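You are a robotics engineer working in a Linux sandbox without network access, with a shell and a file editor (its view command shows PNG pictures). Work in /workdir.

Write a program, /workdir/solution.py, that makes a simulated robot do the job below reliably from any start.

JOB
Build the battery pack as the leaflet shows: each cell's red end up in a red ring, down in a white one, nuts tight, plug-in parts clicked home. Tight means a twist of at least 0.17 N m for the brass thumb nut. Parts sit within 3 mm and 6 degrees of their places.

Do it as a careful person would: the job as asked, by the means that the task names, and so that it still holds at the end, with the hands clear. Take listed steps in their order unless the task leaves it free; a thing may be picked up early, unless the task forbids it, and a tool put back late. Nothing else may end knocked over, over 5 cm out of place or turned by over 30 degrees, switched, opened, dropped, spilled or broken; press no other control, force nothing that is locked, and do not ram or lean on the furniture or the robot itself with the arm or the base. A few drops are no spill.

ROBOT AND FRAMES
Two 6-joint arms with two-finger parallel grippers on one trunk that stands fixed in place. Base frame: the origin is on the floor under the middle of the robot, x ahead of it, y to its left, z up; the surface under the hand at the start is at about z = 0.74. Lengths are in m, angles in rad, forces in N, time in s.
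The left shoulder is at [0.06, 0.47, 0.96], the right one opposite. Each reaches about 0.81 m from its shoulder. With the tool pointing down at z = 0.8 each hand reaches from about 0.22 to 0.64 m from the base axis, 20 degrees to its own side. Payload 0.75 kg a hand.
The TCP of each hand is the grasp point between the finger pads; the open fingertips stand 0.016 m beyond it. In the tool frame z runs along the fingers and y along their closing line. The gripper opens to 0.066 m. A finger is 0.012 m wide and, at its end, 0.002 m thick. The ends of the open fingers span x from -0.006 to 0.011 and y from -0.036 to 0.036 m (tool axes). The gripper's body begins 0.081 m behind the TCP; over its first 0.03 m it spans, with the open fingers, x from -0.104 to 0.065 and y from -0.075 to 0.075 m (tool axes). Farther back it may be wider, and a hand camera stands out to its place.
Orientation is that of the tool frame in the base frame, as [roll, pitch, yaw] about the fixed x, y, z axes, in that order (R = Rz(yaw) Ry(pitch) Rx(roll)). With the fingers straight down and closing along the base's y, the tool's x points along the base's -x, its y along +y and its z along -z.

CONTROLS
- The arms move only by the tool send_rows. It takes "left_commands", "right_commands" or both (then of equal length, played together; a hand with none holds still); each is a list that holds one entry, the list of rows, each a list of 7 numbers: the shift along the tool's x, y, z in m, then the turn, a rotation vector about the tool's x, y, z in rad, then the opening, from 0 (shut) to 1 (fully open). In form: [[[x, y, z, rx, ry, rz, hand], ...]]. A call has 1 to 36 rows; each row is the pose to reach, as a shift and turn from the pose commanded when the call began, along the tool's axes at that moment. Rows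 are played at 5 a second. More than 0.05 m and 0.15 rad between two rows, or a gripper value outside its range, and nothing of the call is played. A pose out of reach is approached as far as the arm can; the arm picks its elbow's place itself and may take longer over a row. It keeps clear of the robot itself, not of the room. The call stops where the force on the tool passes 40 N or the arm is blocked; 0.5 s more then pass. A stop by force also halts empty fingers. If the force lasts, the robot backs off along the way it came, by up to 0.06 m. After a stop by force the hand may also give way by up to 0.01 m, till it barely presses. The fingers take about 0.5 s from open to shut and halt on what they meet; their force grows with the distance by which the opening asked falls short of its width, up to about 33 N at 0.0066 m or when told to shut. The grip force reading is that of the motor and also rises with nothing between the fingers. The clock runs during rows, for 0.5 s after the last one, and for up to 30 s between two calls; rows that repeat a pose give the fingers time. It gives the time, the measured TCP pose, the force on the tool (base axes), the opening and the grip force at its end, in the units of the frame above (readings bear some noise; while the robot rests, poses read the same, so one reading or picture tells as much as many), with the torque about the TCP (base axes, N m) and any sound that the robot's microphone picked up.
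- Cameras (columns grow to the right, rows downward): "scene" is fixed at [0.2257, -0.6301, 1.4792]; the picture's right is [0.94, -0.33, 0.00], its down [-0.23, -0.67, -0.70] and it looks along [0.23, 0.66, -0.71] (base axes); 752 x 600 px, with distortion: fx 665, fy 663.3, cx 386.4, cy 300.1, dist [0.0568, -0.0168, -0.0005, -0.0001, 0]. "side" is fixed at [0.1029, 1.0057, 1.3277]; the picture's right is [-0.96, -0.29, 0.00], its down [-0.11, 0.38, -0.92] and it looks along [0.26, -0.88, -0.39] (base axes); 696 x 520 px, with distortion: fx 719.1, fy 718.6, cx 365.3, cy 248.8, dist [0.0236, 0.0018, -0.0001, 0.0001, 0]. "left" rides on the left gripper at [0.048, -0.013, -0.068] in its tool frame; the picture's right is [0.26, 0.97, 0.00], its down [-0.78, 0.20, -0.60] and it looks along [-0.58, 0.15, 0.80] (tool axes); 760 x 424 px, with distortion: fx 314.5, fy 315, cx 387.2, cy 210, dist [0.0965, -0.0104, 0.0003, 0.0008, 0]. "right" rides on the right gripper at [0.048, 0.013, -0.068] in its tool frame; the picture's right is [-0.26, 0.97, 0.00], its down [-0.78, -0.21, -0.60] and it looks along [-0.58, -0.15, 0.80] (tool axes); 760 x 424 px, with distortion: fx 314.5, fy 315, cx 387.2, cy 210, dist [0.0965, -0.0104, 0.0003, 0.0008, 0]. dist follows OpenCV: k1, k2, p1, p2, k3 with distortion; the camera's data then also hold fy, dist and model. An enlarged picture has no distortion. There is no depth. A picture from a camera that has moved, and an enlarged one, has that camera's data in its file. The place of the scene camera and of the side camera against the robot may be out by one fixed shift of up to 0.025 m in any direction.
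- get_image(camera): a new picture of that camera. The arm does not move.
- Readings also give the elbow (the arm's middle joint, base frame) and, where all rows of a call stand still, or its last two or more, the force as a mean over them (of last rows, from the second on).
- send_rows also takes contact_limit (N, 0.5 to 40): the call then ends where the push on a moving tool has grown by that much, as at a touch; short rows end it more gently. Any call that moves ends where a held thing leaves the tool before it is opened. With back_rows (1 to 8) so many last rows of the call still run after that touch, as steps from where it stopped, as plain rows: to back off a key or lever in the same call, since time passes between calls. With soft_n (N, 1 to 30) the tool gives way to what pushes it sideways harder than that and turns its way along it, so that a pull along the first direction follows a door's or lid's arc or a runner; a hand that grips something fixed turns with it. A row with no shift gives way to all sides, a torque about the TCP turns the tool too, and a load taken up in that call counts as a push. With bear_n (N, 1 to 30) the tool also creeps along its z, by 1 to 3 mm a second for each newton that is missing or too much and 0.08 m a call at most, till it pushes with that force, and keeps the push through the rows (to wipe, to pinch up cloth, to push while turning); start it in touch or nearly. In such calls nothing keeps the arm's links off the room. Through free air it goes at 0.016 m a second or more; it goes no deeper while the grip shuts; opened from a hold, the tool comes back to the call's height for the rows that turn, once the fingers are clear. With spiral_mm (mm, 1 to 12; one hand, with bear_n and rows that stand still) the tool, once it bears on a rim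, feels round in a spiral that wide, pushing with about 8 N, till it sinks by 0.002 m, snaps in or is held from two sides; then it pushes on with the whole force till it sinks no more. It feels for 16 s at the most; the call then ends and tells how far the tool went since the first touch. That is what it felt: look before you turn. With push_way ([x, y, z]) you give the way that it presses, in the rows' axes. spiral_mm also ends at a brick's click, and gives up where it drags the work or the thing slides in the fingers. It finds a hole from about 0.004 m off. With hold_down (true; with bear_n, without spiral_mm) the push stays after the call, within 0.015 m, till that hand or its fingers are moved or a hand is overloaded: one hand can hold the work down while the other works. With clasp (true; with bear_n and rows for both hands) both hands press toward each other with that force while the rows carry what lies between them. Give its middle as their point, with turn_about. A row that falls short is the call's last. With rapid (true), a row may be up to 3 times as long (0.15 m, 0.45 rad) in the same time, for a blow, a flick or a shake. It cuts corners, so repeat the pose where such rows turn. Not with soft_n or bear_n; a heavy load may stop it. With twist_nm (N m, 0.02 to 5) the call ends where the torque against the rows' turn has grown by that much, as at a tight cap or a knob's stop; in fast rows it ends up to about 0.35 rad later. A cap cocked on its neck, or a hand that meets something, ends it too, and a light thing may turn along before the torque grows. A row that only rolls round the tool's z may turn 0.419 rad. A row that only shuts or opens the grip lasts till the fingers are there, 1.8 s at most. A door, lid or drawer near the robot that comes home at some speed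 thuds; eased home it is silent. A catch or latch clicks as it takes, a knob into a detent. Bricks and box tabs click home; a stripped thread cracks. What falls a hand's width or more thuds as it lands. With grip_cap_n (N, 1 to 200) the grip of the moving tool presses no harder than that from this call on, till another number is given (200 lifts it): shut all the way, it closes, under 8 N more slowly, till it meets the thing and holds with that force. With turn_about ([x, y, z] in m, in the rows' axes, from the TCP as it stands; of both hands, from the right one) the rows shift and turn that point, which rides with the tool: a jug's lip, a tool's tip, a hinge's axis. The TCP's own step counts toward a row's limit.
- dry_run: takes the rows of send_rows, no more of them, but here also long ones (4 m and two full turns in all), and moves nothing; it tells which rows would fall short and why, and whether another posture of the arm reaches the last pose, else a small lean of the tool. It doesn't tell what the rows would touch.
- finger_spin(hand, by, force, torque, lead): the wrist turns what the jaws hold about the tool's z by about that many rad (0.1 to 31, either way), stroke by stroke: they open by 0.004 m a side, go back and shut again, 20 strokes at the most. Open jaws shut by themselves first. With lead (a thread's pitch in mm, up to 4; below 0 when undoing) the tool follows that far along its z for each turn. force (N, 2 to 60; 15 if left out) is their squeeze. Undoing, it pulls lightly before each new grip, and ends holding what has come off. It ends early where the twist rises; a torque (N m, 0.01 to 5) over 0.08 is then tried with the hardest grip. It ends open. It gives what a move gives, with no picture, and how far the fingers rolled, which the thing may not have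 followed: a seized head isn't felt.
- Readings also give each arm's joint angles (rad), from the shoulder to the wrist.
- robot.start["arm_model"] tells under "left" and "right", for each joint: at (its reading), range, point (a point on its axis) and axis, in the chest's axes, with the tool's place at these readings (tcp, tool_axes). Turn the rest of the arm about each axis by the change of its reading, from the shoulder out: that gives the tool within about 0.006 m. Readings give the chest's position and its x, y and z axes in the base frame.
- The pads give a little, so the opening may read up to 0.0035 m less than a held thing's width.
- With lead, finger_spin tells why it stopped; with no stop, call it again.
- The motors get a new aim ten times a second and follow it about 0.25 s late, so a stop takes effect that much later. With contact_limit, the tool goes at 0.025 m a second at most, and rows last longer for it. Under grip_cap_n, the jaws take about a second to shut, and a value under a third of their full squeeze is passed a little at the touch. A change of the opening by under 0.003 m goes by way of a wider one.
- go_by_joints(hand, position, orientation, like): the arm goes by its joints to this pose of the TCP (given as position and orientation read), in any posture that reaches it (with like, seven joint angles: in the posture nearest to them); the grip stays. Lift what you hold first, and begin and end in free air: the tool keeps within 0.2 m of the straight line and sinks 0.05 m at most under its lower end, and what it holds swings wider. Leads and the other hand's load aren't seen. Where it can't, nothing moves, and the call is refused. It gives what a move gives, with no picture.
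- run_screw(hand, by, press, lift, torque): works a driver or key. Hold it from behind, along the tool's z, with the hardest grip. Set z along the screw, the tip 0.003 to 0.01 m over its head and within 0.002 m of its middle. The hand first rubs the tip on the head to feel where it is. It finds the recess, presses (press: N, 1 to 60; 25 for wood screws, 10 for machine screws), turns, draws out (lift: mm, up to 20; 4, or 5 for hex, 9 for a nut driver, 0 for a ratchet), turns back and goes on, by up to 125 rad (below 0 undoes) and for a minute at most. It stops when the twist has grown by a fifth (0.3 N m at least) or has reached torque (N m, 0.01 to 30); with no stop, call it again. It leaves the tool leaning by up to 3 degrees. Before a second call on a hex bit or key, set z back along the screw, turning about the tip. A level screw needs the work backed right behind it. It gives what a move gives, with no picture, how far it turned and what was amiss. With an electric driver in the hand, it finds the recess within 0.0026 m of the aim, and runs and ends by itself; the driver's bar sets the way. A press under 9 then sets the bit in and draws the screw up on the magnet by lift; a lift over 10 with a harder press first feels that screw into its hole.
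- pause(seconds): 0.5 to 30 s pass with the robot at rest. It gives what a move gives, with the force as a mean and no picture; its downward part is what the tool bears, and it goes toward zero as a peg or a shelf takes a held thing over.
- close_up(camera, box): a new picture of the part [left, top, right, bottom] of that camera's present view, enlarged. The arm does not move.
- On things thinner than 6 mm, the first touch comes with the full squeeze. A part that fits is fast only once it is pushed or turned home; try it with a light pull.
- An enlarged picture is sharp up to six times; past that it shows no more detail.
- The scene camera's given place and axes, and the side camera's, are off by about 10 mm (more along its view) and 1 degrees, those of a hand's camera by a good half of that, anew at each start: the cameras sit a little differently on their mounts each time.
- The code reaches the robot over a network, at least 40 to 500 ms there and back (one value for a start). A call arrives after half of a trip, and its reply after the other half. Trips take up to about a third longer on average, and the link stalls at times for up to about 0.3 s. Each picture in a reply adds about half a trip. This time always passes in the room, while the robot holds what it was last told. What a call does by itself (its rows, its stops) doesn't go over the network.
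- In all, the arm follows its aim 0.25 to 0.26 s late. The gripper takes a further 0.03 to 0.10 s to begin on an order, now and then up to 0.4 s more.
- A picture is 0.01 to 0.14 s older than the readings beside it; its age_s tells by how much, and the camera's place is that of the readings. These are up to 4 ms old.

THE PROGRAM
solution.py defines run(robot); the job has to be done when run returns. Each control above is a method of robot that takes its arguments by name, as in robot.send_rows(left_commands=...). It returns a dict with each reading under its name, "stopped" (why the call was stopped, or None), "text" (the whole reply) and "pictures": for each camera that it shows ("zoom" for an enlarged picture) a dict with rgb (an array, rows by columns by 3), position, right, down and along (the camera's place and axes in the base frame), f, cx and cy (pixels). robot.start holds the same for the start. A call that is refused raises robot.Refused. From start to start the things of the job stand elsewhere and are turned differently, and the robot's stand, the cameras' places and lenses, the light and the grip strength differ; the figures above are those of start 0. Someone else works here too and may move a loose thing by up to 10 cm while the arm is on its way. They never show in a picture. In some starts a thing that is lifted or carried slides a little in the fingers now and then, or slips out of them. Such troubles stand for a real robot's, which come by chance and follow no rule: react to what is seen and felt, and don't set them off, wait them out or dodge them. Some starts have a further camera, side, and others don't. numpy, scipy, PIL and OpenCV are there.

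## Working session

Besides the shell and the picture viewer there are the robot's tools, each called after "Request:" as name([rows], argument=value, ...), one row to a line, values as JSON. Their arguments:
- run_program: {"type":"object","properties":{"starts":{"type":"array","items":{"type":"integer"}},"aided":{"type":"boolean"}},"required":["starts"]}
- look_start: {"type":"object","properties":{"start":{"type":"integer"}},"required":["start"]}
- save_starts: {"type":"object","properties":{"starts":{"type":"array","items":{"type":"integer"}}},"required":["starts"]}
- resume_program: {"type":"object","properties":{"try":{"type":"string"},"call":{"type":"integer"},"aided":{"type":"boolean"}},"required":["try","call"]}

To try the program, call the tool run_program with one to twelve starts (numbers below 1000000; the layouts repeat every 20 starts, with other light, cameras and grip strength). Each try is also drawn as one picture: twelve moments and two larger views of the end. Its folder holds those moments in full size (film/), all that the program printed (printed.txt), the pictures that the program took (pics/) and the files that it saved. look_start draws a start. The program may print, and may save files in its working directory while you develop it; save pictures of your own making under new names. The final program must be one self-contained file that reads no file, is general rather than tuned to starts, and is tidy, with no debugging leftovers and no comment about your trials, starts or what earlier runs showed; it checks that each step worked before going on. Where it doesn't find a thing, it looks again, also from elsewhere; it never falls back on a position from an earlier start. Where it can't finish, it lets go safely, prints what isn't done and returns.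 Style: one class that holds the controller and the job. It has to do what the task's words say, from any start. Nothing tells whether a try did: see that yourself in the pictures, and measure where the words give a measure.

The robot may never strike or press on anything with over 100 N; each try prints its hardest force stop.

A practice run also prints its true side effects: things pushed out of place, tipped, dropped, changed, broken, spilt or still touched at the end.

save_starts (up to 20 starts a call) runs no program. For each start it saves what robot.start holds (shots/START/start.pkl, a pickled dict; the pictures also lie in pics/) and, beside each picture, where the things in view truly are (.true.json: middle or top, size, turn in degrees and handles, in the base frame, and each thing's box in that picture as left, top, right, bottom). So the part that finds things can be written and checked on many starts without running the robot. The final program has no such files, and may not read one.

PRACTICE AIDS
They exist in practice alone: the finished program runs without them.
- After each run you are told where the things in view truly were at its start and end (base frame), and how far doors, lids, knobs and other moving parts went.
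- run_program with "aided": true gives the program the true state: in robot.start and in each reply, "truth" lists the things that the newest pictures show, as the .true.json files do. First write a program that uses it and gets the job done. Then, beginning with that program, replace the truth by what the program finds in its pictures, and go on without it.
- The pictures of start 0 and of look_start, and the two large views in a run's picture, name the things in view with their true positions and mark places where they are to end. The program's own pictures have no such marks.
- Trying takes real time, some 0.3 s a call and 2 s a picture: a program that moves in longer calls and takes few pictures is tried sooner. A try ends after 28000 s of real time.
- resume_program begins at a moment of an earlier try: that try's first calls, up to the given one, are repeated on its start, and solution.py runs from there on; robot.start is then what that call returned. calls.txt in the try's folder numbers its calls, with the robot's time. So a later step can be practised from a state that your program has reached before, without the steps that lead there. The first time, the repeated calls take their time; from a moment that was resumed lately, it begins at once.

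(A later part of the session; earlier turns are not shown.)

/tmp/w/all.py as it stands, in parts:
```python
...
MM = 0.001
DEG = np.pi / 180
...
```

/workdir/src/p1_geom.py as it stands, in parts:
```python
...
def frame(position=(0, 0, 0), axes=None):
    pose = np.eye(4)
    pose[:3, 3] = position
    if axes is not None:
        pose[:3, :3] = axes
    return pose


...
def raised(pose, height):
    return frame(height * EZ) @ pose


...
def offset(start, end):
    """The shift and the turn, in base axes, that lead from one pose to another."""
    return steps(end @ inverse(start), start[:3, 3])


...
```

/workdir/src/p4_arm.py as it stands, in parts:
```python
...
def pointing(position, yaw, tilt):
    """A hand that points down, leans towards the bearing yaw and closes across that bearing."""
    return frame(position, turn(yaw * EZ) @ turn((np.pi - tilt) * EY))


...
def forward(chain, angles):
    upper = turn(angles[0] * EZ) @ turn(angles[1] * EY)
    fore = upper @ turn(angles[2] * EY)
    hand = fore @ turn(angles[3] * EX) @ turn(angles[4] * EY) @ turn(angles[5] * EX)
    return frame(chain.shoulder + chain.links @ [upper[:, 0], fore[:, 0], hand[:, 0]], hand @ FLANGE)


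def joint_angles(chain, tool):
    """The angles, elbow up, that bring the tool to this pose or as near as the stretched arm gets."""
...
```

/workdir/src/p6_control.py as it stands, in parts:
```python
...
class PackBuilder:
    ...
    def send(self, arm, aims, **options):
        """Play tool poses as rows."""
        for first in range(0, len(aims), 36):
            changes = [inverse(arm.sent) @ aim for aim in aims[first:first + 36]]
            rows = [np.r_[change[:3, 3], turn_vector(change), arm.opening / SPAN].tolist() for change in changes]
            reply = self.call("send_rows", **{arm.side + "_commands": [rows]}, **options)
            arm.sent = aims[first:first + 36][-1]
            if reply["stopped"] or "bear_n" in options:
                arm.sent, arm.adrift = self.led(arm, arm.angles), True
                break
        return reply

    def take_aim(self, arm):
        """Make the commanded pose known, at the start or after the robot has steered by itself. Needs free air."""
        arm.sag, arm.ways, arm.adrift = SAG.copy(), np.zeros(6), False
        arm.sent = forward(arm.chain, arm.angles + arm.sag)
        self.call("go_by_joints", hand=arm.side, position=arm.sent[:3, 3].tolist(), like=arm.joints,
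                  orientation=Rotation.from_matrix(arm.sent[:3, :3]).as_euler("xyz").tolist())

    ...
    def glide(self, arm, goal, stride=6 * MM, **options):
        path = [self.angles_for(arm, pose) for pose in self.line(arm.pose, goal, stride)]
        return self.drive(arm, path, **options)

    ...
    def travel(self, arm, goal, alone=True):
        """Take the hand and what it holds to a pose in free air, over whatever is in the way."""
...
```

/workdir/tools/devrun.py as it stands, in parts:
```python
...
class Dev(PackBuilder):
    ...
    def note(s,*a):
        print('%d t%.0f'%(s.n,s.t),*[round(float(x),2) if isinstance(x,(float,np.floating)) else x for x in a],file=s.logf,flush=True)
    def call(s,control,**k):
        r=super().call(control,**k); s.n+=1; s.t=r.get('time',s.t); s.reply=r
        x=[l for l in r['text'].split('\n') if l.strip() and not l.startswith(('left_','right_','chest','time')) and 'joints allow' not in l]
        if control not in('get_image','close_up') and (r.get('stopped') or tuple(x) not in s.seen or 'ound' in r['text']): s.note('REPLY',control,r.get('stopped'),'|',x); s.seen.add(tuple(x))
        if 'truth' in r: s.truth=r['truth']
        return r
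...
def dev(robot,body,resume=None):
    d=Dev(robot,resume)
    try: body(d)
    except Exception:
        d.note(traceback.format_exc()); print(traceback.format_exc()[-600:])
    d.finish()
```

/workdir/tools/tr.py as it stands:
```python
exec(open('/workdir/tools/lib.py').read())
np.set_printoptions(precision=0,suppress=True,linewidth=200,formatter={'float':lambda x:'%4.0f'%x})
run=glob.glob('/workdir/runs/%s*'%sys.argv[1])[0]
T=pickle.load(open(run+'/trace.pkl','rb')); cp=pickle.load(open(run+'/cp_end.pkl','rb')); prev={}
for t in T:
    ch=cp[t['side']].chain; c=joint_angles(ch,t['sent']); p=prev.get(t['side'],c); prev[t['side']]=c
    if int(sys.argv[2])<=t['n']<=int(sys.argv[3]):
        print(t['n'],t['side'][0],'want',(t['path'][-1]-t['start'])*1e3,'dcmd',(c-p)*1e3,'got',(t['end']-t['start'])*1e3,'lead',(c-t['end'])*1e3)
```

```bash
cd /workdir; cut -c1-160 runs/014_start12/log.txt | sed -n '14,200p'
```

```text
134 t244   settle right 1.18 [-0.6  3.4 -0.7  0.1  0.   0.3]
134 t244   settle right 1.18 [ 0.9 21.7 -8.6  0.1  0.   0.3]
135 t246   settle right 1.41 [ 1.5  0.9 -0.6 -0.1  0.   0.1]
136 t248 gripped cell 16.9
138 t252 CHECKPOINT held time 252.1 real 43 cpu 1
141 t262 fit v0141 cell 0.8 93 [ 1.9  0.9 -1.2 -0.1  0.1 -0. ] [0.2 0.1 0.1 0.1 0.2 1.5]
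141 t262 grip [10.3  0.1 17.6] [28.8 -0.1 49.5]
141 t262 pack v0141 0.77 12 [ 0.3 -0.2 -0.   0.1  0.1 -0. ] [0.5 0.7 1.5 0.3 0.3 0.3]
141 t262   settle right 1.46 [-1.4 -0.3 -7.1  0.2 -0.2 -0.1]
142 t264   settle right 3.16 [ 1.6  2.7  3.   0.7 -0.7  0.5]
143 t265   settle right 1.13 [ 0.7  0.9  6.9  0.3 -0.1 -0.2]
144 t267   settle right 0.89 [ 0.5 -0.7 -2.2 -0.1 -0.1 -0.1]
144 t267   settle right 0.89 [  0.5  -0.7 -40.2  -0.1  -0.1  -0.1]
145 t269   settle right 1.39 [-0.2 -1.4 -8.4 -0.5  0.3  0.1]
146 t271   settle right 0.86 [0.4 0.8 0.1 0.  0.1 0.2]
147 t271 fit v0147 cell 0.85 97 [ 0.1  0.1 -0.1 -0.   0.1 -0. ] [0.2 0.1 0.1 0.1 0.2 1.5]
147 t271 grip [10.3  0.  17.7] [28.9 -0.1 49.5]
147 t271 pack v0147 0.9 95 [ 0.3 -0.2  0.6 -0.2  0.2  0. ] [0.1 0.1 0.2 0.1 0.1 0.1]
147 t271 OFF (0, 0)
147 t271   settle right 1.96 [ 1.6  1.1 -6.9 -0.1 -0.   0.1]
148 t273   settle right 1.37 [-0.7 -1.2 -3.1 -0.   0.  -0.1]
149 t274   settle right 1.54 [-0.7 -1.4 -2.7 -0.   0.  -0.3]
150 t276   settle right 2.78 [-1.6 -2.3 -2.2 -0.3  0.3 -0.2]
151 t277   settle right 1.93 [-1.3 -1.4 -1.2 -0.3  0.1  0.3]
152 t278   settle right 1.69 [ 1.   1.4  3.   0.5 -0.4  0.1]
153 t280   settle right 0.94 [ 0.5  0.8  2.7  0.3 -0.3  0.1]
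154 t281   settle right 1.24 [ 0.9  0.9  2.4  0.4 -0.3 -0.1]
155 t282   settle right 1.68 [ 1.4  1.   2.   0.5 -0.4 -0.3]
156 t283 in -1 [ 1.8  2.7  3.   0.5 -0.3 -0.2] [8.4, 9.6, -2.9]
157 t285 in -5 [ 3.5  4.4  2.6  1.  -0.7 -0.2] [-0.2, -0.3, 1.8]
158 t287 OFF (1, 0)
158 t287   settle right 3.64 [ -1.4  -3.4 -13.5  -0.7   0.4   0.1]
159 t288   settle right 2.5 [-1.7 -1.9 -9.7 -0.4  0.6  0.1]
160 t290   settle right 1.35 [ 1.2 -0.6 -0.8 -0.2 -0.1 -0. ]
161 t291   settle right 1.63 [ 1.6 -0.3  0.2 -0.1 -0.2 -0. ]
162 t292   settle right 1.27 [ 0.9  0.9  3.1  0.1 -0.3  0. ]
163 t294   settle right 0.43 [ 0.3  0.3  2.6 -0.1 -0.2 -0.1]
164 t295   settle right 0.85 [ 0.6  0.6  2.6  0.  -0.2 -0. ]
165 t296   settle right 1.97 [ 1.3  1.5  2.6  0.2 -0.5  0. ]
166 t298   settle right 1.25 [-1.2  0.5  0.6 -0.1  0.2 -0.1]
167 t299 in -1 [ 1.6  0.3  2.3  0.1 -0.1  0. ] [-4.5, -5.5, -0.4]
168 t301 in -5 [ 2.5  1.1  2.3  0.3 -0.4  0. ] [-2.5, -3.6, 2.5]
169 t302 OFF (-1, 0)
169 t302   settle right 3.0 [ -2.9  -0.9 -11.7   0.   -0.1   0.1]
170 t304   settle right 0.74 [-0.5  0.6 -3.3 -0.1 -0.1  0.2]
171 t305   settle right 0.39 [-0.2  0.4 -1.4 -0.2  0.2 -0.1]
172 t307 in -1 [-0.4  1.5  4.8  0.4 -0.3  0.1] [-8.1, -7.8, 1.2]
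173 t308 in -5 [ 1.8  3.8  3.5  0.7 -0.7  0. ] [-5.5, -5.7, 2.7]
174 t310 OFF (0, 1)
174 t310   settle right 1.12 [ 1.1  0.1 -9.3  0.1 -0.1  0.1]
175 t312   settle right 1.16 [-1.1 -0.4 -7.6 -0.1  0.5  0. ]
176 t313   settle right 2.32 [ 1.3 -1.9 -3.  -0.4 -0.1  0.1]
177 t314   settle right 1.24 [ 1.2  0.   1.1 -0.2 -0.3 -0. ]
178 t316   settle right 1.09 [ 0.7  0.9  2.  -0.1 -0.4 -0. ]
179 t317   settle right 1.15 [ 1.1  0.5  3.  -0.  -0.4 -0.2]
180 t318   settle right 1.14 [-0.9  0.7  2.2 -0.   0.1 -0. ]
181 t320   settle right 0.48 [-0.4  0.3  1.7 -0.   0.1 -0. ]
182 t321   settle right 0.62 [ 0.6 -0.   1.7  0.1  0.1 -0. ]
183 t322 in -1 [0.4 1.3 1.9 0.2 0.  0.2] [-2.6, -1.0, 0.4]
184 t324 in -5 [ 3.2  2.7  2.3  0.6 -0.8  0.1] [-0.7, 0.0, 1.5]
185 t326 OFF (0, -1)
185 t326   settle right 3.65 [ -2.4  -2.8 -12.   -0.2   0.4  -0.1]
186 t327   settle right 1.29 [-0.7 -1.1 -5.3 -0.2  0.3  0. ]
187 t328   settle right 0.6 [ 0.3 -0.5 -2.9 -0.   0.  -0.1]
188 t330   settle right 0.56 [ 0.1 -0.5 -2.5 -0.   0.  -0.1]
189 t331   settle right 0.48 [-0.4  0.3  0.1  0.1 -0.  -0.1]
190 t332 in -1 [ 0.6 -1.1  0.3  0.1 -0.1  0.1] [1.1, 1.4, 2.5]
191 t334 in -5 [ 0.4 -0.8 -1.6  0.3 -0.2 -0.1] [1.5, 1.8, 3.3]
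192 t336 OFF (2, 0)
192 t336   settle right 3.93 [ 3.6  1.5 -4.7  0.2 -0.5  0.1]
193 t337   settle right 2.53 [-2.4 -0.8 -9.4 -0.6  0.4  0. ]
194 t338   settle right 3.28 [-2.8 -1.8 -5.5 -0.4  0.5  0. ]
195 t340   settle right 2.6 [ 1.1  2.4  3.1  0.5 -0.3  0.1]
196 t341   settle right 2.39 [ 1.7  1.7  3.   0.3 -0.4  0.2]
197 t342   settle right 1.79 [ 1.5  0.9  3.2  0.4 -0.3 -0.2]
198 t343   settle right 0.75 [ 0.8  0.   4.1  0.1 -0.1 -0.1]
199 t345   settle right 2.38 [ 2.1  1.2  3.6  0.3 -0.4 -0.2]
200 t346   settle right 1.57 [ 1.2  1.   1.6  0.2 -0.3  0.3]
201 t347 in -1 [ 3.8  2.7  3.6  0.6 -0.7  0.2] [-1.7, -1.4, -0.4]
202 t349 in -5 [ 5.3  4.2  3.3  1.  -1.1  0.2] [3.6, 4.5, 0.9]
203 t350 OFF (-2, 0)
203 t350   settle right 3.09 [-3.   0.7 -9.8 -0.   0.   0.2]
204 t352   settle right 0.55 [ 0.2  0.5 -2.6 -0.1  0.2 -0.2]
205 t353   settle right 0.77 [ 0.8 -0.1 -2.5 -0.1  0.1 -0.2]
206 t355   settle right 1.07 [ 1.  -0.5 -0.4 -0.   0.  -0.1]
207 t356   settle right 1.01 [ 0.7 -0.8 -0.6 -0.1  0.1 -0.2]
208 t357   settle right 0.25 [ 0.1 -0.2  0.2 -0.1  0.1  0.2]
209 t359 in -1 [-0.8  1.7  3.2  0.4 -0.5 -0.1] [0.4, 1.0, 1.9]
210 t360 in -5 [-0.   0.9 -1.8  0.3 -0.3 -0.2] [-1.6, -1.4, 1.8]
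211 t362 OFF (0, 2)
211 t362   settle right 7.02 [ 4.1  5.7 -2.   0.9 -0.7 -0.2]
212 t364   settle right 4.52 [ -2.9  -3.5 -11.4  -0.8   0.8  -0.1]
213 t365   settle right 1.14 [ 1.1  0.3  1.1  0.  -0.2 -0.1]
214 t366   settle right 1.48 [ 1.4  0.5  1.6  0.1 -0.2 -0.1]
215 t368   settle right 1.46 [ 0.9  1.2  3.5  0.  -0.2  0.5]
216 t369   settle right 1.54 [ 1.   1.2  3.7  0.3  0.  -0. ]
217 t370   settle right 1.8 [ 1.3  1.2  3.4 -0.  -0.4  0.2]
218 t372   settle right 2.0 [ 2.   0.3  1.3 -0.  -0.6  0.1]
219 t373   settle right 1.89 [ 0.4 -1.8 -0.6 -0.4 -0.  -0.3]
220 t374 in -1 [ 2.3  3.4  3.1  0.5 -0.6 -0.2] [-2.3, -1.8, 1.3]
221 t376 in -5 [ 3.5  3.8  3.2  0.6 -0.8 -0.2] [-1.0, -0.6, 2.7]
222 t378 OFF (0, -2)
222 t378   settle right 2.02 [ 1.3 -1.6 -5.2  0.6 -0.6  0.8]
223 t379   settle right 3.19 [ 2.9 -1.3 -0.3  0.2 -0.  -0.3]
224 t380   settle right 0.97 [ 0.7 -0.6 -0.2 -0.3  0.1 -0.4]
225 t381   settle right 0.09 [ 0.1 -0.1 -0.7 -0.3  0.  -0.2]
226 t383 in -1 [ 4.3 -1.8  7.5  0.2 -0.9  0. ] [-8.2, -8.5, -0.4]
227 t385 in -5 [ 3.7 -0.8  5.3  0.6 -1.  -0. ] [1.6, 1.3, 3.0]
228 t386 OFF (3, 0)
228 t386   settle right 2.05 [  0.9   1.8 -14.8  -0.3   0.5   0.1]
229 t388   settle right 2.67 [-0.9 -2.5 -9.7 -0.6  0.5 -0.3]
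230 t390   settle right 0.98 [-0.1 -1.  -2.7 -0.3 -0.1  0.2]
231 t391   settle right 0.67 [-0.6  0.2  0.2  0.1  0.   0.2]
232 t392   settle right 1.56 [ 1.4 -0.7  0.6  0.2 -0.3 -0.3]
233 t393   settle right 1.36 [ 1.3 -0.4  0.7  0.2 -0.3  0.1]
234 t395   settle right 0.53 [-0.2 -0.5  0.7  0.1 -0.1 -0.1]
235 t396   settle right 0.81 [-0.7 -0.4  0.7  0.  -0.   0. ]
236 t397   settle right 0.63 [-0.6 -0.1  1.   0.1 -0.1  0. ]
237 t398 in -1 [ 3.  -1.3 -0.7 -0.3  0.1  0.1] [4.4, 3.6, 3.1]
238 t400 in -5 [ 5.   0.5 -0.6  0.3 -0.5  0.3] [3.9, 4.9, 7.8]
239 t402 OFF (0, -3)
239 t402   settle right 1.34 [-0.8  1.1 -1.1  0.9 -0.6  0.1]
240 t403   settle right 0.79 [-0.6  0.5 -2.3  0.7 -0.6  0.1]
241 t404   settle right 0.73 [-0.7  0.1 -3.2  0.6 -0.6  0.1]
242 t406   settle right 1.53 [-1.5 -0.5 -4.   0.5 -0.4  0.1]
243 t407   settle right 0.99 [ 0.4  0.9  3.1  0.5 -0.4 -0.1]
244 t408   settle right 0.74 [ 0.7  0.3  1.4  0.1 -0.2 -0.1]
245 t409   settle right 1.14 [ 1.1  0.4  1.2  0.2 -0.4 -0.2]
246 t411   settle right 1.74 [-0.3 -1.7 -1.2 -0.3  0.3 -0.1]
247 t412   settle right 2.04 [0.1 2.  0.8 0.3 0.1 0.3]
248 t414 in -1 [ 2.9  2.3  8.8  1.  -0.6  0.4] [-1.9, -2.4, 1.6]
249 t416 in -5 [ 2.4  1.3  4.6  1.  -0.6  0.3] [1.0, 0.3, 2.5]
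250 t417 CHECKPOINT end time 417.4 real 226 cpu 3
```

```bash
cd /workdir; python3 tools/tr.py 014 141 215; python3 - <<'E'
exec(open('/workdir/tools/lib.py').read())
T=pickle.load(open('/workdir/runs/014_start12/trace.pkl','rb'))
print(T[30]['end']/DEG)
cp=pickle.load(open('/workdir/runs/014_start12/cp_end.pkl','rb')); print(cp['right'].chain)
E
```

```text
142 r want [   2   -5   34   -2  -33    5] dcmd [   2  -29   54   -3  -35    5] got [   2    1   27   -8  -16   17] lead [   2  -34    6   -5  -14    1]
143 r want [  -0   -6    8    5  -19  -11] dcmd [  -0   -6    8   13  -19  -17] got [  -0   -0   19    5  -31  -14] lead [   2  -40   -4    3   -2   -2]
144 r want [  -0   -6  -11    0   12    3] dcmd [  -0   -6  -26    0   18    3] got [   0   -7  -16    3   19   -0] lead [   2  -39  -14   -0   -2    2]
145 r want [  -0   38   55   -4  -93    4] dcmd [  -0   59   70   -4  -99    4] got [   0   27   61   -3  -98    6] lead [   1   -7   -5   -1   -4   -0]
146 r want [  -1   14   -3   -1   -0   -2] dcmd [  -1   14   -3   -1   -0   -2] got [  -0   11    5   -6   -6    3] lead [   0   -5  -13    3    2   -6]
148 r want [  -0   17  -11   -2   -5   -1] dcmd [   1   13  -20   -1   -6   -3] got [  -0   19  -23    1    4   -4] lead [   0   -7  -17    1   -7   -2]
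149 r want [  -0    2    2   -1   -0    2] dcmd [  -0    2    2   -1   -0    2] got [  -0    1   -1    1   -0   -3] lead [   0   -5  -14   -1   -6    3]
150 r want [  -0    2    2   -1    1    3] dcmd [  -0    2    2   -1    1    3] got [  -0   -0    5    1  -11   -0] lead [   0   -3  -17   -3    6    6]
151 r want [  -0    1    2   -1    6    3] dcmd [  -0    1    2   -1    6    3] got [   0    1    0   -4    2   12] lead [  -0   -4  -16   -0    9   -3]
152 r want [   0   -0    1   -0    4   -3] dcmd [   0   -0    1   -0    4   -3] got [   0    4    1   -3   11   -1] lead [  -1   -8  -15    2    3   -5]
153 r want [   0   -3   -0    1   -3   -2] dcmd [   0  -24   -0    1   -3   -2] got [  -1   -1    2    3   -5   -2] lead [   0  -31  -17    0    5   -5]
154 r want [   0   -3   -0   -0   -1   -2] dcmd [   0   -3   -0   -0   -1   -2] got [   0   -0   -1    1    3   -6] lead [   0  -34  -15   -0    1   -1]
155 r want [  -0   -2   -0   -0   -2    2] dcmd [  -0   -2   -0   -0   -2    2] got [   0   -1   -1    1    4   -2] lead [  -0  -36  -14   -2   -5    3]
156 r want [  -0   -1   11   -2  -21    6] dcmd [  -0   -1   11   -2  -27    6] got [   0   -1    1   -2  -20   11] lead [  -1  -36   -4   -2  -12   -2]
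157 r want [  -1    5   14   -1  -10   -5] dcmd [   0   26    4   -0   -9    0] got [  -1    0    5    2  -18   -2] lead [  -0  -10   -6   -4   -3    0]
158 r want [  -0  -19  -11   -2   51   -4] dcmd [  -0  -45  -34    1   50   -1] got [   0  -17  -16    0   40   -1] lead [  -0  -38  -24   -4    6    1]
159 r want [  -1   14   11   -2  -10   -4] dcmd [  -2   35   26   -2  -16   -4] got [   0    3    6   -7   -7    3] lead [  -2   -6   -5    1   -2   -5]
160 r want [  -2   11    4    5   -4   -6] dcmd [  -2   11    4   13   -4   -6] got [  -1    9    9   10   -7   -7] lead [  -3   -4  -10    5    1   -4]
161 r want [  -1    1   -0   -2   -2   -1] dcmd [  -1    1   -0   -2   -2   -1] got [   0    1    1   -0    0    0] lead [  -4   -4  -11    4   -1   -5]
162 r want [  -1    1   -1   -2   -2   -1] dcmd [  -1    1   -1   -2   -2   -1] got [  -2    5   -1    0   -1   -1] lead [  -3   -8  -11    2   -2   -5]
163 r want [   0   -3   -1   -2   -0   -0] dcmd [   0  -24   -1   -2   -0   -0] got [  -0   -1    1    2   -5   -3] lead [  -2  -31  -13   -2    2   -2]
164 r want [   1   -3   -1   -2    2    2] dcmd [   1   -3   -1   -2    2    2] got [   0   -0   -1   -2    3    2] lead [  -2  -34  -13   -2    1   -2]
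165 r want [   0   -2   -1   -2    0    1] dcmd [   0   -2   -1   -2    0    1] got [  -0    1   -4   -0    9    2] lead [  -1  -37  -11   -3   -7   -2]
166 r want [   1   -2   -1   -1   -3    0] dcmd [   1   -2   -1   -1   -3    0] got [  -1   -3    2   -3  -11   -3] lead [  -0  -36  -14   -2    0    1]
167 r want [   2    4    0   -1   -2    5] dcmd [   2   25    0   -1   -2    5] got [   2    0   -2   -1    2    4] lead [   0  -11  -11   -2   -3    2]
168 r want [   0   10    6   -0  -13    2] dcmd [   0    5    4   -0   -9    0] got [   0    0    1   -1   -6    1] lead [   0   -6   -8   -1   -6    1]
169 r want [   0  -15  -14    1   37   -0] dcmd [  -0  -45  -34    1   50   -1] got [   0   -9  -28    0   46    2] lead [  -0  -43  -15   -0   -2   -2]
170 r want [   2    0   37   -1  -38    1] dcmd [   3    0   52   -1  -44    1] got [   1   -3   36    0  -35    3] lead [   2  -39    0   -2  -11   -4]
171 r want [   1    4    0   -1   -4   -2] dcmd [   1   25    0   -1   -4   -2] got [   0   -2   11    2  -14   -7] lead [   2  -13  -10   -4   -1    1]
172 r want [   1   11   -7   -3    0    5] dcmd [   1   11  -22   -3    0    5] got [   2    1   -4   -1   -3    4] lead [   2   -3  -28   -6    1    3]
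173 r want [  -1   15    1   -2   -6    1] dcmd [   0    5    4   -0   -9    0] got [   1    9  -11   -3   -6    3] lead [   1   -6  -14   -3   -2   -0]
174 r want [  -1  -18   -8    1   43   -2] dcmd [  -3  -45  -19    1   50   -1] got [   0  -11  -15    1   45    1] lead [  -2  -41  -18   -3    2   -2]
175 r want [  -1   12    7    0  -21   -3] dcmd [  -1   33   22    0  -27   -3] got [   0    1    9   -7  -20    2] lead [  -3   -8   -5    5   -5   -7]
176 r want [  -1   12   -2    8   -2   -5] dcmd [  -1   12   -2   16   -2   -5] got [  -0    7    1   14   -4   -4] lead [  -5   -4   -8    6   -3   -8]
177 r want [  -2    3    0   -3   -1   -3] dcmd [  -2    3    0   -3   -1   -3] got [  -3    5    3    2   -2   -6] lead [  -4   -5  -10    1   -3   -5]
178 r want [  -0   -1   -1   -3   -1    1] dcmd [  -0   -1   -1   -3   -1    1] got [  -2    1    0    1   -1   -2] lead [  -2   -7  -11   -3   -3   -2]
179 r want [   1   -1   -1   -4   -1    2] dcmd [   4   -1   -1   -4   -1    2] got [   1    3   -3    1    2   -2] lead [   2  -12   -9   -8   -6    2]
180 r want [   1   -3   -1   -4   -0    3] dcmd [   1  -24   -1   -4   -0    3] got [   1   -2    3  -11   -8    7] lead [   1  -34  -13    0    2   -3]
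181 r want [   1   -3   -1    0    3    1] dcmd [   1   -3   -1    0    3    1] got [   1   -1    0   -1    1    2] lead [   1  -35  -14    1    4   -3]
182 r want [   0   -2   -1    1    3    1] dcmd [   0   -2   -1    1    3    1] got [   2   -0   -0   -1    3    2] lead [   0  -37  -14    3    4   -5]
183 r want [  -1    4   -2    3   -3   -2] dcmd [  -4   25   -2    3   -3   -2] got [  -3    0   -3   10    0  -10] lead [  -1  -12  -13   -4    1    3]
184 r want [   2    9    5   -7  -12    8] dcmd [   3    5    5   -3  -15    0] got [   1   -1    6   -9  -19    5] lead [   1   -6  -14    2    6   -3]
185 r want [   1  -14  -20    2   51    2] dcmd [  -0  -45  -34    1   50   -1] got [  -1  -12  -24    2   46   -2] lead [   2  -40  -24    0    9   -2]
186 r want [  -1    4   27    2  -24    0] dcmd [  -4   25   42    2  -30    0] got [   0   -1   25   -2  -23    3] lead [  -3  -13   -7    4    2   -4]
187 r want [  -1    6    3    3   -3   -3] dcmd [  -1    6    3    3   -3   -3] got [  -1    3    0    4    2   -4] lead [  -3  -10   -5    3   -2   -3]
188 r want [  -1    3    1   -0   -3    1] dcmd [  -1    3    1   -0   -3    1] got [  -0    1   -0    1   -1   -2] lead [  -4   -8   -4    2   -4   -1]
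189 r want [  -0    3    1   -1   -2    1] dcmd [  -0    3    1   -1   -2    1] got [  -1    4   -0   -0   -2   -0] lead [  -3  -10   -3    1   -4    1]
190 r want [   1    3    6   -2  -11    3] dcmd [   3    3    6   -2  -11    3] got [  -0    0    8    0  -13    0] lead [   0   -7   -5   -1   -2    4]
191 r want [   1    8    2   -2   -7    3] dcmd [   0    5    4   -0   -9    0] got [   1    0    7   -2  -10    4] lead [  -0   -2   -8    1   -1   -0]
192 r want [   0  -17  -24    0   47   -2] dcmd [  -0  -45  -34    1   50   -1] got [   0   -8  -20    4   42   -2] lead [  -1  -40  -22   -3    7    1]
193 r want [  -1   14  -10   -3  -12   -1] dcmd [  -4   35  -10   -3  -18   -1] got [  -4    2  -13    1   -8   -6] lead [  -1   -6  -19   -7   -3    6]
194 r want [   3   11    3   -5   -3    5] dcmd [   6   11    3   -5   -3    5] got [   2    9   -3   -6   -6    5] lead [   3   -4  -13   -6    1    6]
195 r want [   1    3    6    1    2    0] dcmd [   1    3   21    1    2    0] got [   0    6   11   -3    4    3] lead [   3   -6   -2   -2   -1    3]
196 r want [   0   -2   -4    4   -3   -3] dcmd [   0   -2   -4    4   -3   -3] got [   0    1   -1    3    1    2] lead [   3   -8   -5   -1   -6   -1]
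197 r want [   0   -2   -1    0   -4   -3] dcmd [   0   -2   -1    0   -4   -3] got [   0    2   -2    2   -1   -8] lead [   3  -12   -4   -3   -9    4]
198 r want [  -1   -3   -1   -0   -2    2] dcmd [  -1  -24   -1   -0   -2    2] got [   0    1    4   -0  -10    2] lead [   2  -37   -8   -3   -1    5]
199 r want [  -1   -5   -4   -1    7    2] dcmd [  -1   -5   -4   -1    7    2] got [  -0   -2   -1    2   10   -3] lead [   2  -40  -11   -6   -4   10]
200 r want [  -0   -3   -3   -3   -3    5] dcmd [  -0   -3   -3   -3   -3    5] got [   0   -2   -2   -5    1   11] lead [   1  -41  -12   -4   -8    3]
201 r want [  -1    3    3    2  -12   -6] dcmd [  -1   24    3    2  -14   -6] got [   1   -3    3    1  -22   -8] lead [   0  -15  -13   -4    0    5]
202 r want [  -1   11    3    0    1    2] dcmd [  -1    5    4   -0   -9    0] got [  -0   -0    6    1  -17   -2] lead [  -1   -9  -16   -5    8    7]
203 r want [  -1  -13  -23   -0   62    3] dcmd [  -0  -45  -19    0   50   -1] got [   0  -17   -9   -4   51   10] lead [  -1  -37  -26   -1    7   -4]
204 r want [   4    5   21   -1  -25    1] dcmd [   7   26   36   -1  -31    1] got [   4   -2   30   -0  -30   -4] lead [   3  -10  -20   -2    6    1]
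205 r want [   0    4   -1   -0   -3    3] dcmd [   0    4   -1   -0   -3    3] got [   1    0   -0    2    0    0] lead [   2   -6  -20   -3    2    3]
206 r want [  -1    4   -1   -1   -3    2] dcmd [  -1    4   -1   -1   -3    2] got [   1    5   -3   -2    0    3] lead [   0   -8  -17   -3   -1    2]
207 r want [  -1    1   -0   -0   -1    1] dcmd [  -2    1   -0   -0   -1    1] got [  -0   -0    1    1   -2   -2] lead [  -1   -6  -18   -4   -0    5]
208 r want [  -1    1   -0   -1    0    1] dcmd [  -1    1   -0   -1    0    1] got [  -0    1   -0   -5   -1    9] lead [  -2   -7  -19    0    1   -3]
209 r want [  -1    6   -1    3   -2   -6] dcmd [  -1    7   -1    3   -2   -6] got [   0   -0    1   -0   -8   -2] lead [  -3    0  -21    3    7   -8]
210 r want [  -1   12    1    3   -3   -4] dcmd [   0    5    4   -0   -9    0] got [  -1    9   -2   -1   -5    1] lead [  -2   -4  -15    4    3   -9]
211 r want [   0  -22  -16    4   45   -6] dcmd [  -0  -46  -19    1   48   -1] got [  -2   -9  -14    6   51  -14] lead [  -0  -40  -20   -1   -0    4]
212 r want [   2   14  -13   -2  -21    7] dcmd [   5   35  -13   -2  -27    7] got [   2    1  -20   -0  -21    5] lead [   3   -6  -13   -3   -6    6]
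213 r want [  -0   11    6   -2    2    2] dcmd [  -0   11   21   -2    2    2] got [  -0   12   12    2   -2   -1] lead [   3   -7   -3   -6   -2    9]
214 r want [  -0   -0   -1   -1   -2    1] dcmd [  -0   -0   -1   -1   -2    1] got [   0    1   -1    0    2   -1] lead [   2   -9   -3   -8   -6   11]
215 r want [  -0   -1   -1   -1   -2    2] dcmd [  -0   -1   -1   -1   -2    2] got [   0    1    6   -8   -8   16] lead [   1  -10  -10   -1    0   -3]
[ 45.28 -29.73  46.64  -1.56  44.8   -4.07]
namespace(shoulder=array([ 0.06, -0.47,  0.96]), limits=array([[-3.05, -3.19, -0.16, -3.05, -1.83, -3.05],
       [ 3.05, -0.15,  2.91,  3.05,  2.2 ,  3.06]]), links=array([0.31, 0.3 , 0.2 ]))
```

```bash
cd /workdir; cat > solution.py <<'E'
exec(open('/workdir/tools/devrun.py').read())
def body(d):
    a=d.right
    g=pointing([.522,-.007,.88],45*DEG,30*DEG)
    d.travel(a,raised(g,.04)); d.glide(a,g)
    np.set_printoptions(formatter={'float':lambda x:'%5.1f'%x})
    def rep(name,f):
        q=a.angles; p=a.pose; c=joint_angles(a.chain,a.sent); f()
        c2=joint_angles(a.chain,a.sent)
        d.note(name,'dcmd',(c2-c)*1e3,'got',(a.angles-q)*1e3,'lead',(c2-a.angles)*1e3,'xyz',offset(p,a.pose)[:3]/MM)
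    def gbj(dq):
        a.sent=forward(a.chain,joint_angles(a.chain,a.sent)+np.array(dq)*1e-3)
        d.call("go_by_joints", hand=a.side, position=a.sent[:3, 3].tolist(), like=a.joints, orientation=Rotation.from_matrix(a.sent[:3, :3]).as_euler("xyz").tolist())
    for k in range(5): rep('zero',lambda:d.call('send_rows',right_commands=[[[0,0,0,0,0,0,1.]]*2]))
    for k in range(6): rep('tiny',lambda:d.send(a,[a.sent@frame([1e-5,0,0])]*2))
    for k in range(6): rep('0.3mm',lambda:d.send(a,[raised(a.sent,-3e-4)]*2))
    for k in range(6): rep('long',lambda:d.send(a,[raised(a.sent,-3e-4)]*8))
    for k in range(5): rep('gbj0',lambda:gbj([0]*6))
    for k in range(8): rep('gbj',lambda:gbj([0,1,0,2,2,2]))
    for k in range(8): rep('gbj',lambda:gbj([1,0,3,-2,-2,-2]))
    for k in range(3): rep('zero',lambda:d.call('send_rows',right_commands=[[[0,0,0,0,0,0,1.]]*2]))
def run(robot): dev(robot,body,'/workdir/runs/011_start12/cp_*.pkl')
E
```

```text
(no output)
```

Request:
resume_program(try="011_start12", call=121)

```text
start 12: the program ran to its end; ended at 284 s after 49 calls; force stops 0; side effects: none; picture: runs/015_start12/film.png
truly, at the start (base frame, m): teal lithium cell middle [0.375, 0.245, 0.757], turned 90.0 degrees; teal lithium cell middle [0.375, 0.195, 0.757], turned 90.0 degrees; teal lithium cell middle [0.375, 0.145, 0.757], turned 90.0 degrees; teal lithium cell middle [0.375, 0.095, 0.757], turned 90.0 degrees; teal lithium cell middle [0.475, 0.245, 0.757], turned 90.0 degrees; teal lithium cell middle [0.475, 0.195, 0.757], turned 90.0 degrees; teal lithium cell middle [0.475, 0.145, 0.757], turned 90.0 degrees; teal lithium cell middle [0.475, 0.095, 0.757], turned 90.0 degrees; cell spacer grid middle [0.365, -0.272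, 0.769], turned -90.0 degrees; copper contact plate middle [0.585, 0.225, 0.756], turned -90.0 degrees; copper contact plate middle [0.585, 0.14, 0.756], turned -90.0 degrees; battery pack cover middle [0.46, -0.272, 0.767], turned -90.0 degrees; brass thumb nut middle [0.555, 0.078, 0.754], turned 90.0 degrees; brass thumb nut middle [0.61, 0.078, 0.754], turned 90.0 degrees; green temperature probe middle [0.57, -0.262, 0.772], turned -90.0 degrees; blue blade fuse middle [0.57, -0.21, 0.761], turned -90.0 degrees
truly, at the end (base frame, m): teal lithium cell middle [0.375, 0.245, 0.757], turned 90.0 degrees; teal lithium cell middle [0.375, 0.195, 0.757], turned 90.0 degrees; teal lithium cell middle [0.375, 0.145, 0.757], turned 90.0 degrees; teal lithium cell middle [0.375, 0.095, 0.757], turned 90.0 degrees; teal lithium cell middle [0.475, 0.245, 0.757], turned 90.0 degrees; teal lithium cell middle [0.475, 0.195, 0.757], turned 90.0 degrees; teal lithium cell middle [0.475, 0.145, 0.757], turned 90.0 degrees; teal lithium cell middle [0.475, 0.095, 0.757], turned 90.0 degrees; cell spacer grid middle [0.365, -0.272, 0.769], turned -90.0 degrees; copper contact plate middle [0.585, 0.225, 0.756], turned -90.0 degrees; copper contact plate middle [0.585, 0.14, 0.756], turned -90.0 degrees; battery pack cover middle [0.46, -0.272, 0.767], turned -90.0 degrees; brass thumb nut middle [0.555, 0.078, 0.754], turned 90.0 degrees; brass thumb nut middle [0.61, 0.078, 0.754], turned 90.0 degrees; green temperature probe middle [0.57, -0.262, 0.772], turned -90.0 degrees; blue blade fuse middle [0.57, -0.21, 0.761], turned -90.0 degrees
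```

```bash
cd /workdir; cut -c1-200 runs/015_start12/log.txt
```

```text
121 t215 resumed /workdir/runs/011_start12/cp_prepared.pkl
124 t223 zero dcmd [  0.0   0.0   0.0   0.0   0.0   0.0] got [  0.2   0.6   3.0  -0.6  -0.6   0.4] lead [  1.1  -8.9  -3.8   1.0  -4.8  -1.2] xyz [ -0.5  -0.4  -1.5]
125 t224 zero dcmd [  0.0   0.0   0.0   0.0   0.0   0.0] got [  0.1   0.0   1.3  -0.1  -1.3   0.2] lead [  1.0  -9.0  -5.1   1.1  -3.5  -1.4] xyz [ -0.1  -0.0  -0.4]
126 t225 zero dcmd [  0.0   0.0   0.0   0.0   0.0   0.0] got [  0.1  -1.1   3.8  -0.2  -2.7   0.3] lead [  0.8  -7.8  -8.9   1.2  -0.8  -1.7] xyz [ -0.3  -0.2  -0.5]
127 t227 zero dcmd [  0.0   0.0   0.0   0.0   0.0   0.0] got [  0.2   1.4  -2.2  -0.3   2.8   0.2] lead [  0.6  -9.2  -6.7   1.6  -3.6  -1.9] xyz [ -0.1  -0.0  -0.3]
128 t228 zero dcmd [  0.0   0.0   0.0   0.0   0.0   0.0] got [ -0.1   0.0   1.3   0.0  -1.3  -0.1] lead [  0.8  -9.3  -8.0   1.5  -2.3  -1.7] xyz [  0.0  -0.1  -0.4]
129 t229 tiny dcmd [ -0.0  -0.0   0.1  -0.0  -0.0  -0.0] got [  0.1  -0.0   1.1  -0.1  -1.0   0.2] lead [  0.6  -9.3  -9.0   1.6  -1.3  -2.0] xyz [ -0.1  -0.0  -0.3]
130 t230 tiny dcmd [ -0.0  -0.0   0.1  -0.0  -0.0  -0.0] got [  0.1   1.6  -3.0  -0.2   3.3   0.0] lead [  0.5 -10.9  -6.0   1.8  -4.7  -2.0] xyz [ -0.0  -0.0  -0.2]
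131 t232 tiny dcmd [ -0.0  -0.0   0.1  -0.0  -0.0  -0.0] got [  0.0  -0.5   1.5  -0.0  -1.1   0.0] lead [  0.5 -10.5  -7.4   1.9  -3.6  -2.0] xyz [ -0.1  -0.1  -0.2]
132 t233 tiny dcmd [ -0.0  -0.0   0.1  -0.0  -0.0  -0.0] got [  0.1  -0.0   1.1  -0.1  -1.0   0.2] lead [  0.4 -10.5  -8.4   2.0  -2.6  -2.2] xyz [ -0.1  -0.0  -0.3]
133 t234 tiny dcmd [ -0.0  -0.0   0.1  -0.0  -0.0  -0.0] got [  0.3   0.2   0.3  -0.2  -0.5   0.3] lead [  0.2 -10.7  -8.7   2.1  -2.2  -2.6] xyz [ -0.1   0.1  -0.2]
134 t236 tiny dcmd [ -0.0  -0.0   0.1  -0.0  -0.0  -0.0] got [  0.2   1.3  -2.4  -0.3   3.1   0.2] lead [ -0.1 -12.0  -6.2   2.4  -5.3  -2.8] xyz [ -0.1  -0.0  -0.2]
135 t237 0.3mm dcmd [  0.0   0.3   0.5  -0.0  -0.8   0.0] got [  0.0   0.2   0.3  -0.0  -0.5   0.0] lead [ -0.1 -12.0  -6.0   2.4  -5.6  -2.8] xyz [  0.0  -0.0  -0.2]
136 t238 0.3mm dcmd [  0.0   0.3   0.5  -0.0  -0.8   0.0] got [  0.0   0.1   0.2  -0.0  -0.3   0.0] lead [ -0.1 -11.8  -5.6   2.4  -6.1  -2.7] xyz [  0.0  -0.0  -0.1]
137 t239 0.3mm dcmd [  0.0   0.3   0.5  -0.0  -0.8   0.0] got [ -0.1   1.8  -2.7   0.1   0.9  -0.2] lead [  0.1 -13.3  -2.4   2.3  -7.8  -2.5] xyz [  0.3   0.2  -0.2]
138 t241 0.3mm dcmd [  0.0   0.3   0.5  -0.0  -0.8   0.0] got [  0.1  -0.2   0.8  -0.1  -0.5   0.2] lead [ -0.0 -12.8  -2.7   2.4  -8.0  -2.7] xyz [ -0.1   0.0  -0.1]
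139 t242 0.3mm dcmd [  0.0   0.3   0.5  -0.0  -0.8   0.0] got [  0.0   0.2   0.3  -0.0  -0.5   0.0] lead [ -0.0 -12.8  -2.5   2.4  -8.3  -2.6] xyz [  0.0  -0.0  -0.2]
140 t243 0.3mm dcmd [  0.0   0.3   0.5  -0.0  -0.8   0.0] got [  0.0   0.2   0.3  -0.0  -0.5   0.0] lead [ -0.0 -12.7  -2.3   2.4  -8.6  -2.6] xyz [  0.0  -0.0  -0.2]
141 t246 long dcmd [  0.0   0.3   0.5  -0.0  -0.8   0.0] got [  0.7   0.1   1.9  -2.3  -4.1   1.4] lead [ -0.8 -12.5  -3.6   4.6  -5.2  -4.0] xyz [  0.1   0.3  -0.4]
142 t248 long dcmd [  0.0   0.3   0.5  -0.0  -0.8   0.0] got [ -0.9   1.0  -0.9   3.5   2.0  -4.1] lead [  0.2 -13.3  -2.2   1.0  -8.0   0.1] xyz [ -0.1  -0.2  -0.5]
143 t251 long dcmd [  0.0   0.3   0.5  -0.0  -0.8   0.0] got [  0.0   0.4   0.6  -0.0  -1.0   0.0] lead [  0.2 -13.4  -2.3   1.1  -7.8   0.1] xyz [  0.0  -0.0  -0.4]
144 t253 long dcmd [  0.0   0.3   0.5  -0.0  -0.8   0.0] got [  0.1   0.1   1.2  -0.1  -1.3   0.2] lead [  0.0 -13.2  -3.0   1.1  -7.3  -0.1] xyz [ -0.1  -0.0  -0.4]
145 t256 long dcmd [  0.0   0.3   0.5  -0.0  -0.8   0.0] got [  0.6   0.2   0.6  -1.7  -0.9   1.7] lead [ -0.6 -13.2  -3.1   2.8  -7.1  -1.7] xyz [ -0.1   0.1  -0.3]
146 t258 long dcmd [  0.0   0.3   0.5  -0.0  -0.8   0.0] got [  0.0   0.4   0.6  -0.0  -1.0   0.0] lead [ -0.6 -13.3  -3.2   2.8  -6.9  -1.7] xyz [  0.0  -0.0  -0.4]
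147 t259 gbj0 dcmd [  0.0   0.0   0.0   0.0   0.0   0.0] got [  0.1  -0.2   0.8  -0.1  -0.5   0.2] lead [ -0.7 -13.1  -4.0   2.9  -6.4  -1.9] xyz [ -0.1   0.0  -0.1]
148 t260 gbj0 dcmd [  0.0  -0.0   0.0  -0.0  -0.0   0.0] got [  0.1   1.0  -1.8  -0.2   2.8   0.0] lead [ -0.8 -14.0  -2.2   3.2  -9.1  -1.9] xyz [ -0.1  -0.1  -0.2]
149 t261 gbj0 dcmd [  0.0  -0.0   0.0  -0.0  -0.0   0.0] got [  0.0   0.1   0.2  -0.0  -0.3   0.0] lead [ -0.8 -14.1  -2.4   3.2  -8.9  -1.9] xyz [  0.0  -0.0  -0.1]
150 t262 gbj0 dcmd [  0.0  -0.0   0.0  -0.0  -0.0   0.0] got [  0.0   0.1   0.2  -0.0  -0.3   0.0] lead [ -0.8 -14.2  -2.5   3.2  -8.6  -1.9] xyz [  0.0  -0.0  -0.1]
151 t263 gbj0 dcmd [  0.0  -0.0   0.0   0.0  -0.0   0.0] got [  0.0   0.2   0.3  -0.0  -0.5   0.0] lead [ -0.8 -14.4  -2.8   3.2  -8.1  -2.0] xyz [  0.0  -0.0  -0.2]
152 t264 gbj dcmd [  0.0   1.0   0.0   2.0   2.0   2.0] got [ -0.2  -0.5   2.2   1.6  -3.6  -1.0] lead [ -0.6 -12.9  -5.1   3.6  -2.5   1.0] xyz [  0.0   0.2  -0.2]
153 t266 gbj dcmd [  0.0   1.0   0.0   2.0   2.0   2.0] got [  0.2   0.1   0.6   3.7   0.6  -0.5] lead [ -0.8 -12.1  -5.7   1.9  -1.1   3.5] xyz [ -0.7   0.3  -0.4]
154 t266 gbj dcmd [  0.0   1.0   0.0   2.0   2.0   2.0] got [ -0.4  -0.7   2.1   1.2   0.2   6.9] lead [ -0.5 -10.4  -7.8   2.7   0.7  -1.4] xyz [ -0.3  -0.4  -0.4]
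155 t268 gbj dcmd [ -0.0   1.0   0.0   2.0   2.0   2.0] got [  0.7  -0.2   4.7   0.9  -3.2   3.6] lead [ -1.1  -9.2 -12.5   3.8   5.8  -2.9] xyz [ -0.8   0.0  -1.4]
156 t269 gbj dcmd [  0.0   1.0   0.0   2.0   2.0   2.0] got [ -0.1   2.1  -2.0   2.2  10.9  -3.1] lead [ -1.0 -10.3 -10.5   3.6  -3.1   2.2] xyz [ -1.4  -1.1  -1.7]
157 t270 gbj dcmd [ -0.0   1.0   0.0   2.0   2.0   2.0] got [  0.0   0.1  -0.1   4.1   0.4   1.0] lead [ -1.0  -9.5 -10.4   1.5  -1.5   3.2] xyz [ -0.5   0.4  -0.1]
158 t271 gbj dcmd [  0.0   1.0  -0.0   2.0   2.0   2.0] got [ -0.3   0.4  -0.5   1.3   0.6   5.2] lead [ -0.7  -8.9  -9.8   2.2  -0.1   0.1] xyz [ -0.0   0.0  -0.1]
159 t272 gbj dcmd [ -0.0   1.0   0.0   2.0   2.0   2.0] got [ -0.5  -0.1  -0.1   0.3   0.2  -0.7] lead [ -0.2  -7.7  -9.7   3.9   1.7   2.7] xyz [  0.2  -0.2   0.1]
160 t273 gbj dcmd [  1.0   0.0   3.0  -2.0  -2.0  -2.0] got [  0.2   0.4   4.3   0.1  -4.5   3.8] lead [  0.6  -8.2 -11.0   1.9   4.1  -3.1] xyz [ -0.3  -0.1  -1.5]
161 t274 gbj dcmd [  1.0  -0.0   3.0  -2.0  -2.0  -2.0] got [ -0.1   2.4  -0.2   1.2   7.5  -8.5] lead [  1.7 -10.5  -7.8  -1.3  -5.4   3.5] xyz [ -1.2  -1.1  -2.2]
162 t275 gbj dcmd [  1.0  -0.0   3.0  -2.0  -2.0  -2.0] got [  0.1   0.2   0.0  -0.1  -1.3  -1.5] lead [  2.6 -10.7  -4.8  -3.2  -6.1   3.0] xyz [  0.1   0.2   0.0]
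163 t276 gbj dcmd [  1.0  -0.0   3.0  -2.0  -2.0  -2.0] got [  0.3  -0.2   1.1  -2.2  -2.2  -0.9] lead [  3.3 -10.5  -2.9  -2.9  -5.9   1.9] xyz [  0.2  -0.0  -0.1]
164 t277 gbj dcmd [  1.0  -0.0   3.0  -2.0  -2.0  -2.0] got [ -0.2  -0.0   1.1   1.2  -1.1  -2.7] lead [  4.5 -10.5  -0.9  -6.2  -6.8   2.6] xyz [ -0.1   0.0  -0.3]
165 t278 gbj dcmd [  1.0  -0.0   3.0  -2.0  -2.0  -2.0] got [  2.5   1.2   2.4  -5.8  -3.0   2.3] lead [  3.0 -11.7  -0.3  -2.4  -5.8  -1.7] xyz [ -0.6   0.4  -1.4]
166 t279 gbj dcmd [  1.0   0.0   3.0  -2.0  -2.0  -2.0] got [  0.7  -1.4   6.1   0.6  -4.7  -1.5] lead [  3.3 -10.3  -3.4  -5.1  -3.1  -2.2] xyz [ -0.8   0.0  -1.0]
167 t280 gbj dcmd [  1.0  -0.0   3.0  -2.0  -2.0  -2.0] got [  0.5   1.3   1.6  -1.0  -1.2  -4.4] lead [  3.8 -11.6  -2.0  -6.1  -3.8   0.2] xyz [ -0.3  -0.1  -1.3]
168 t282 zero dcmd [  0.0   0.0   0.0   0.0   0.0   0.0] got [  1.0  -0.3   3.4  -0.7  -3.0   1.4] lead [  2.8 -11.2  -5.4  -5.4  -0.8  -1.2] xyz [ -0.6   0.2  -0.8]
169 t283 zero dcmd [  0.0   0.0   0.0   0.0   0.0   0.0] got [  0.1   0.0   1.0  -0.1  -1.0   0.2] lead [  2.7 -11.2  -6.4  -5.3   0.2  -1.4] xyz [ -0.1  -0.0  -0.3]
170 t284 zero dcmd [  0.0   0.0   0.0   0.0   0.0   0.0] got [  0.4  -0.8   2.6  -1.7  -0.9   1.4] lead [  2.2 -10.5  -9.0  -3.6   1.1  -2.8] xyz [ -0.3  -0.3  -0.4]
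170 t284 CHECKPOINT end time 284.2 real 50 cpu 1
```

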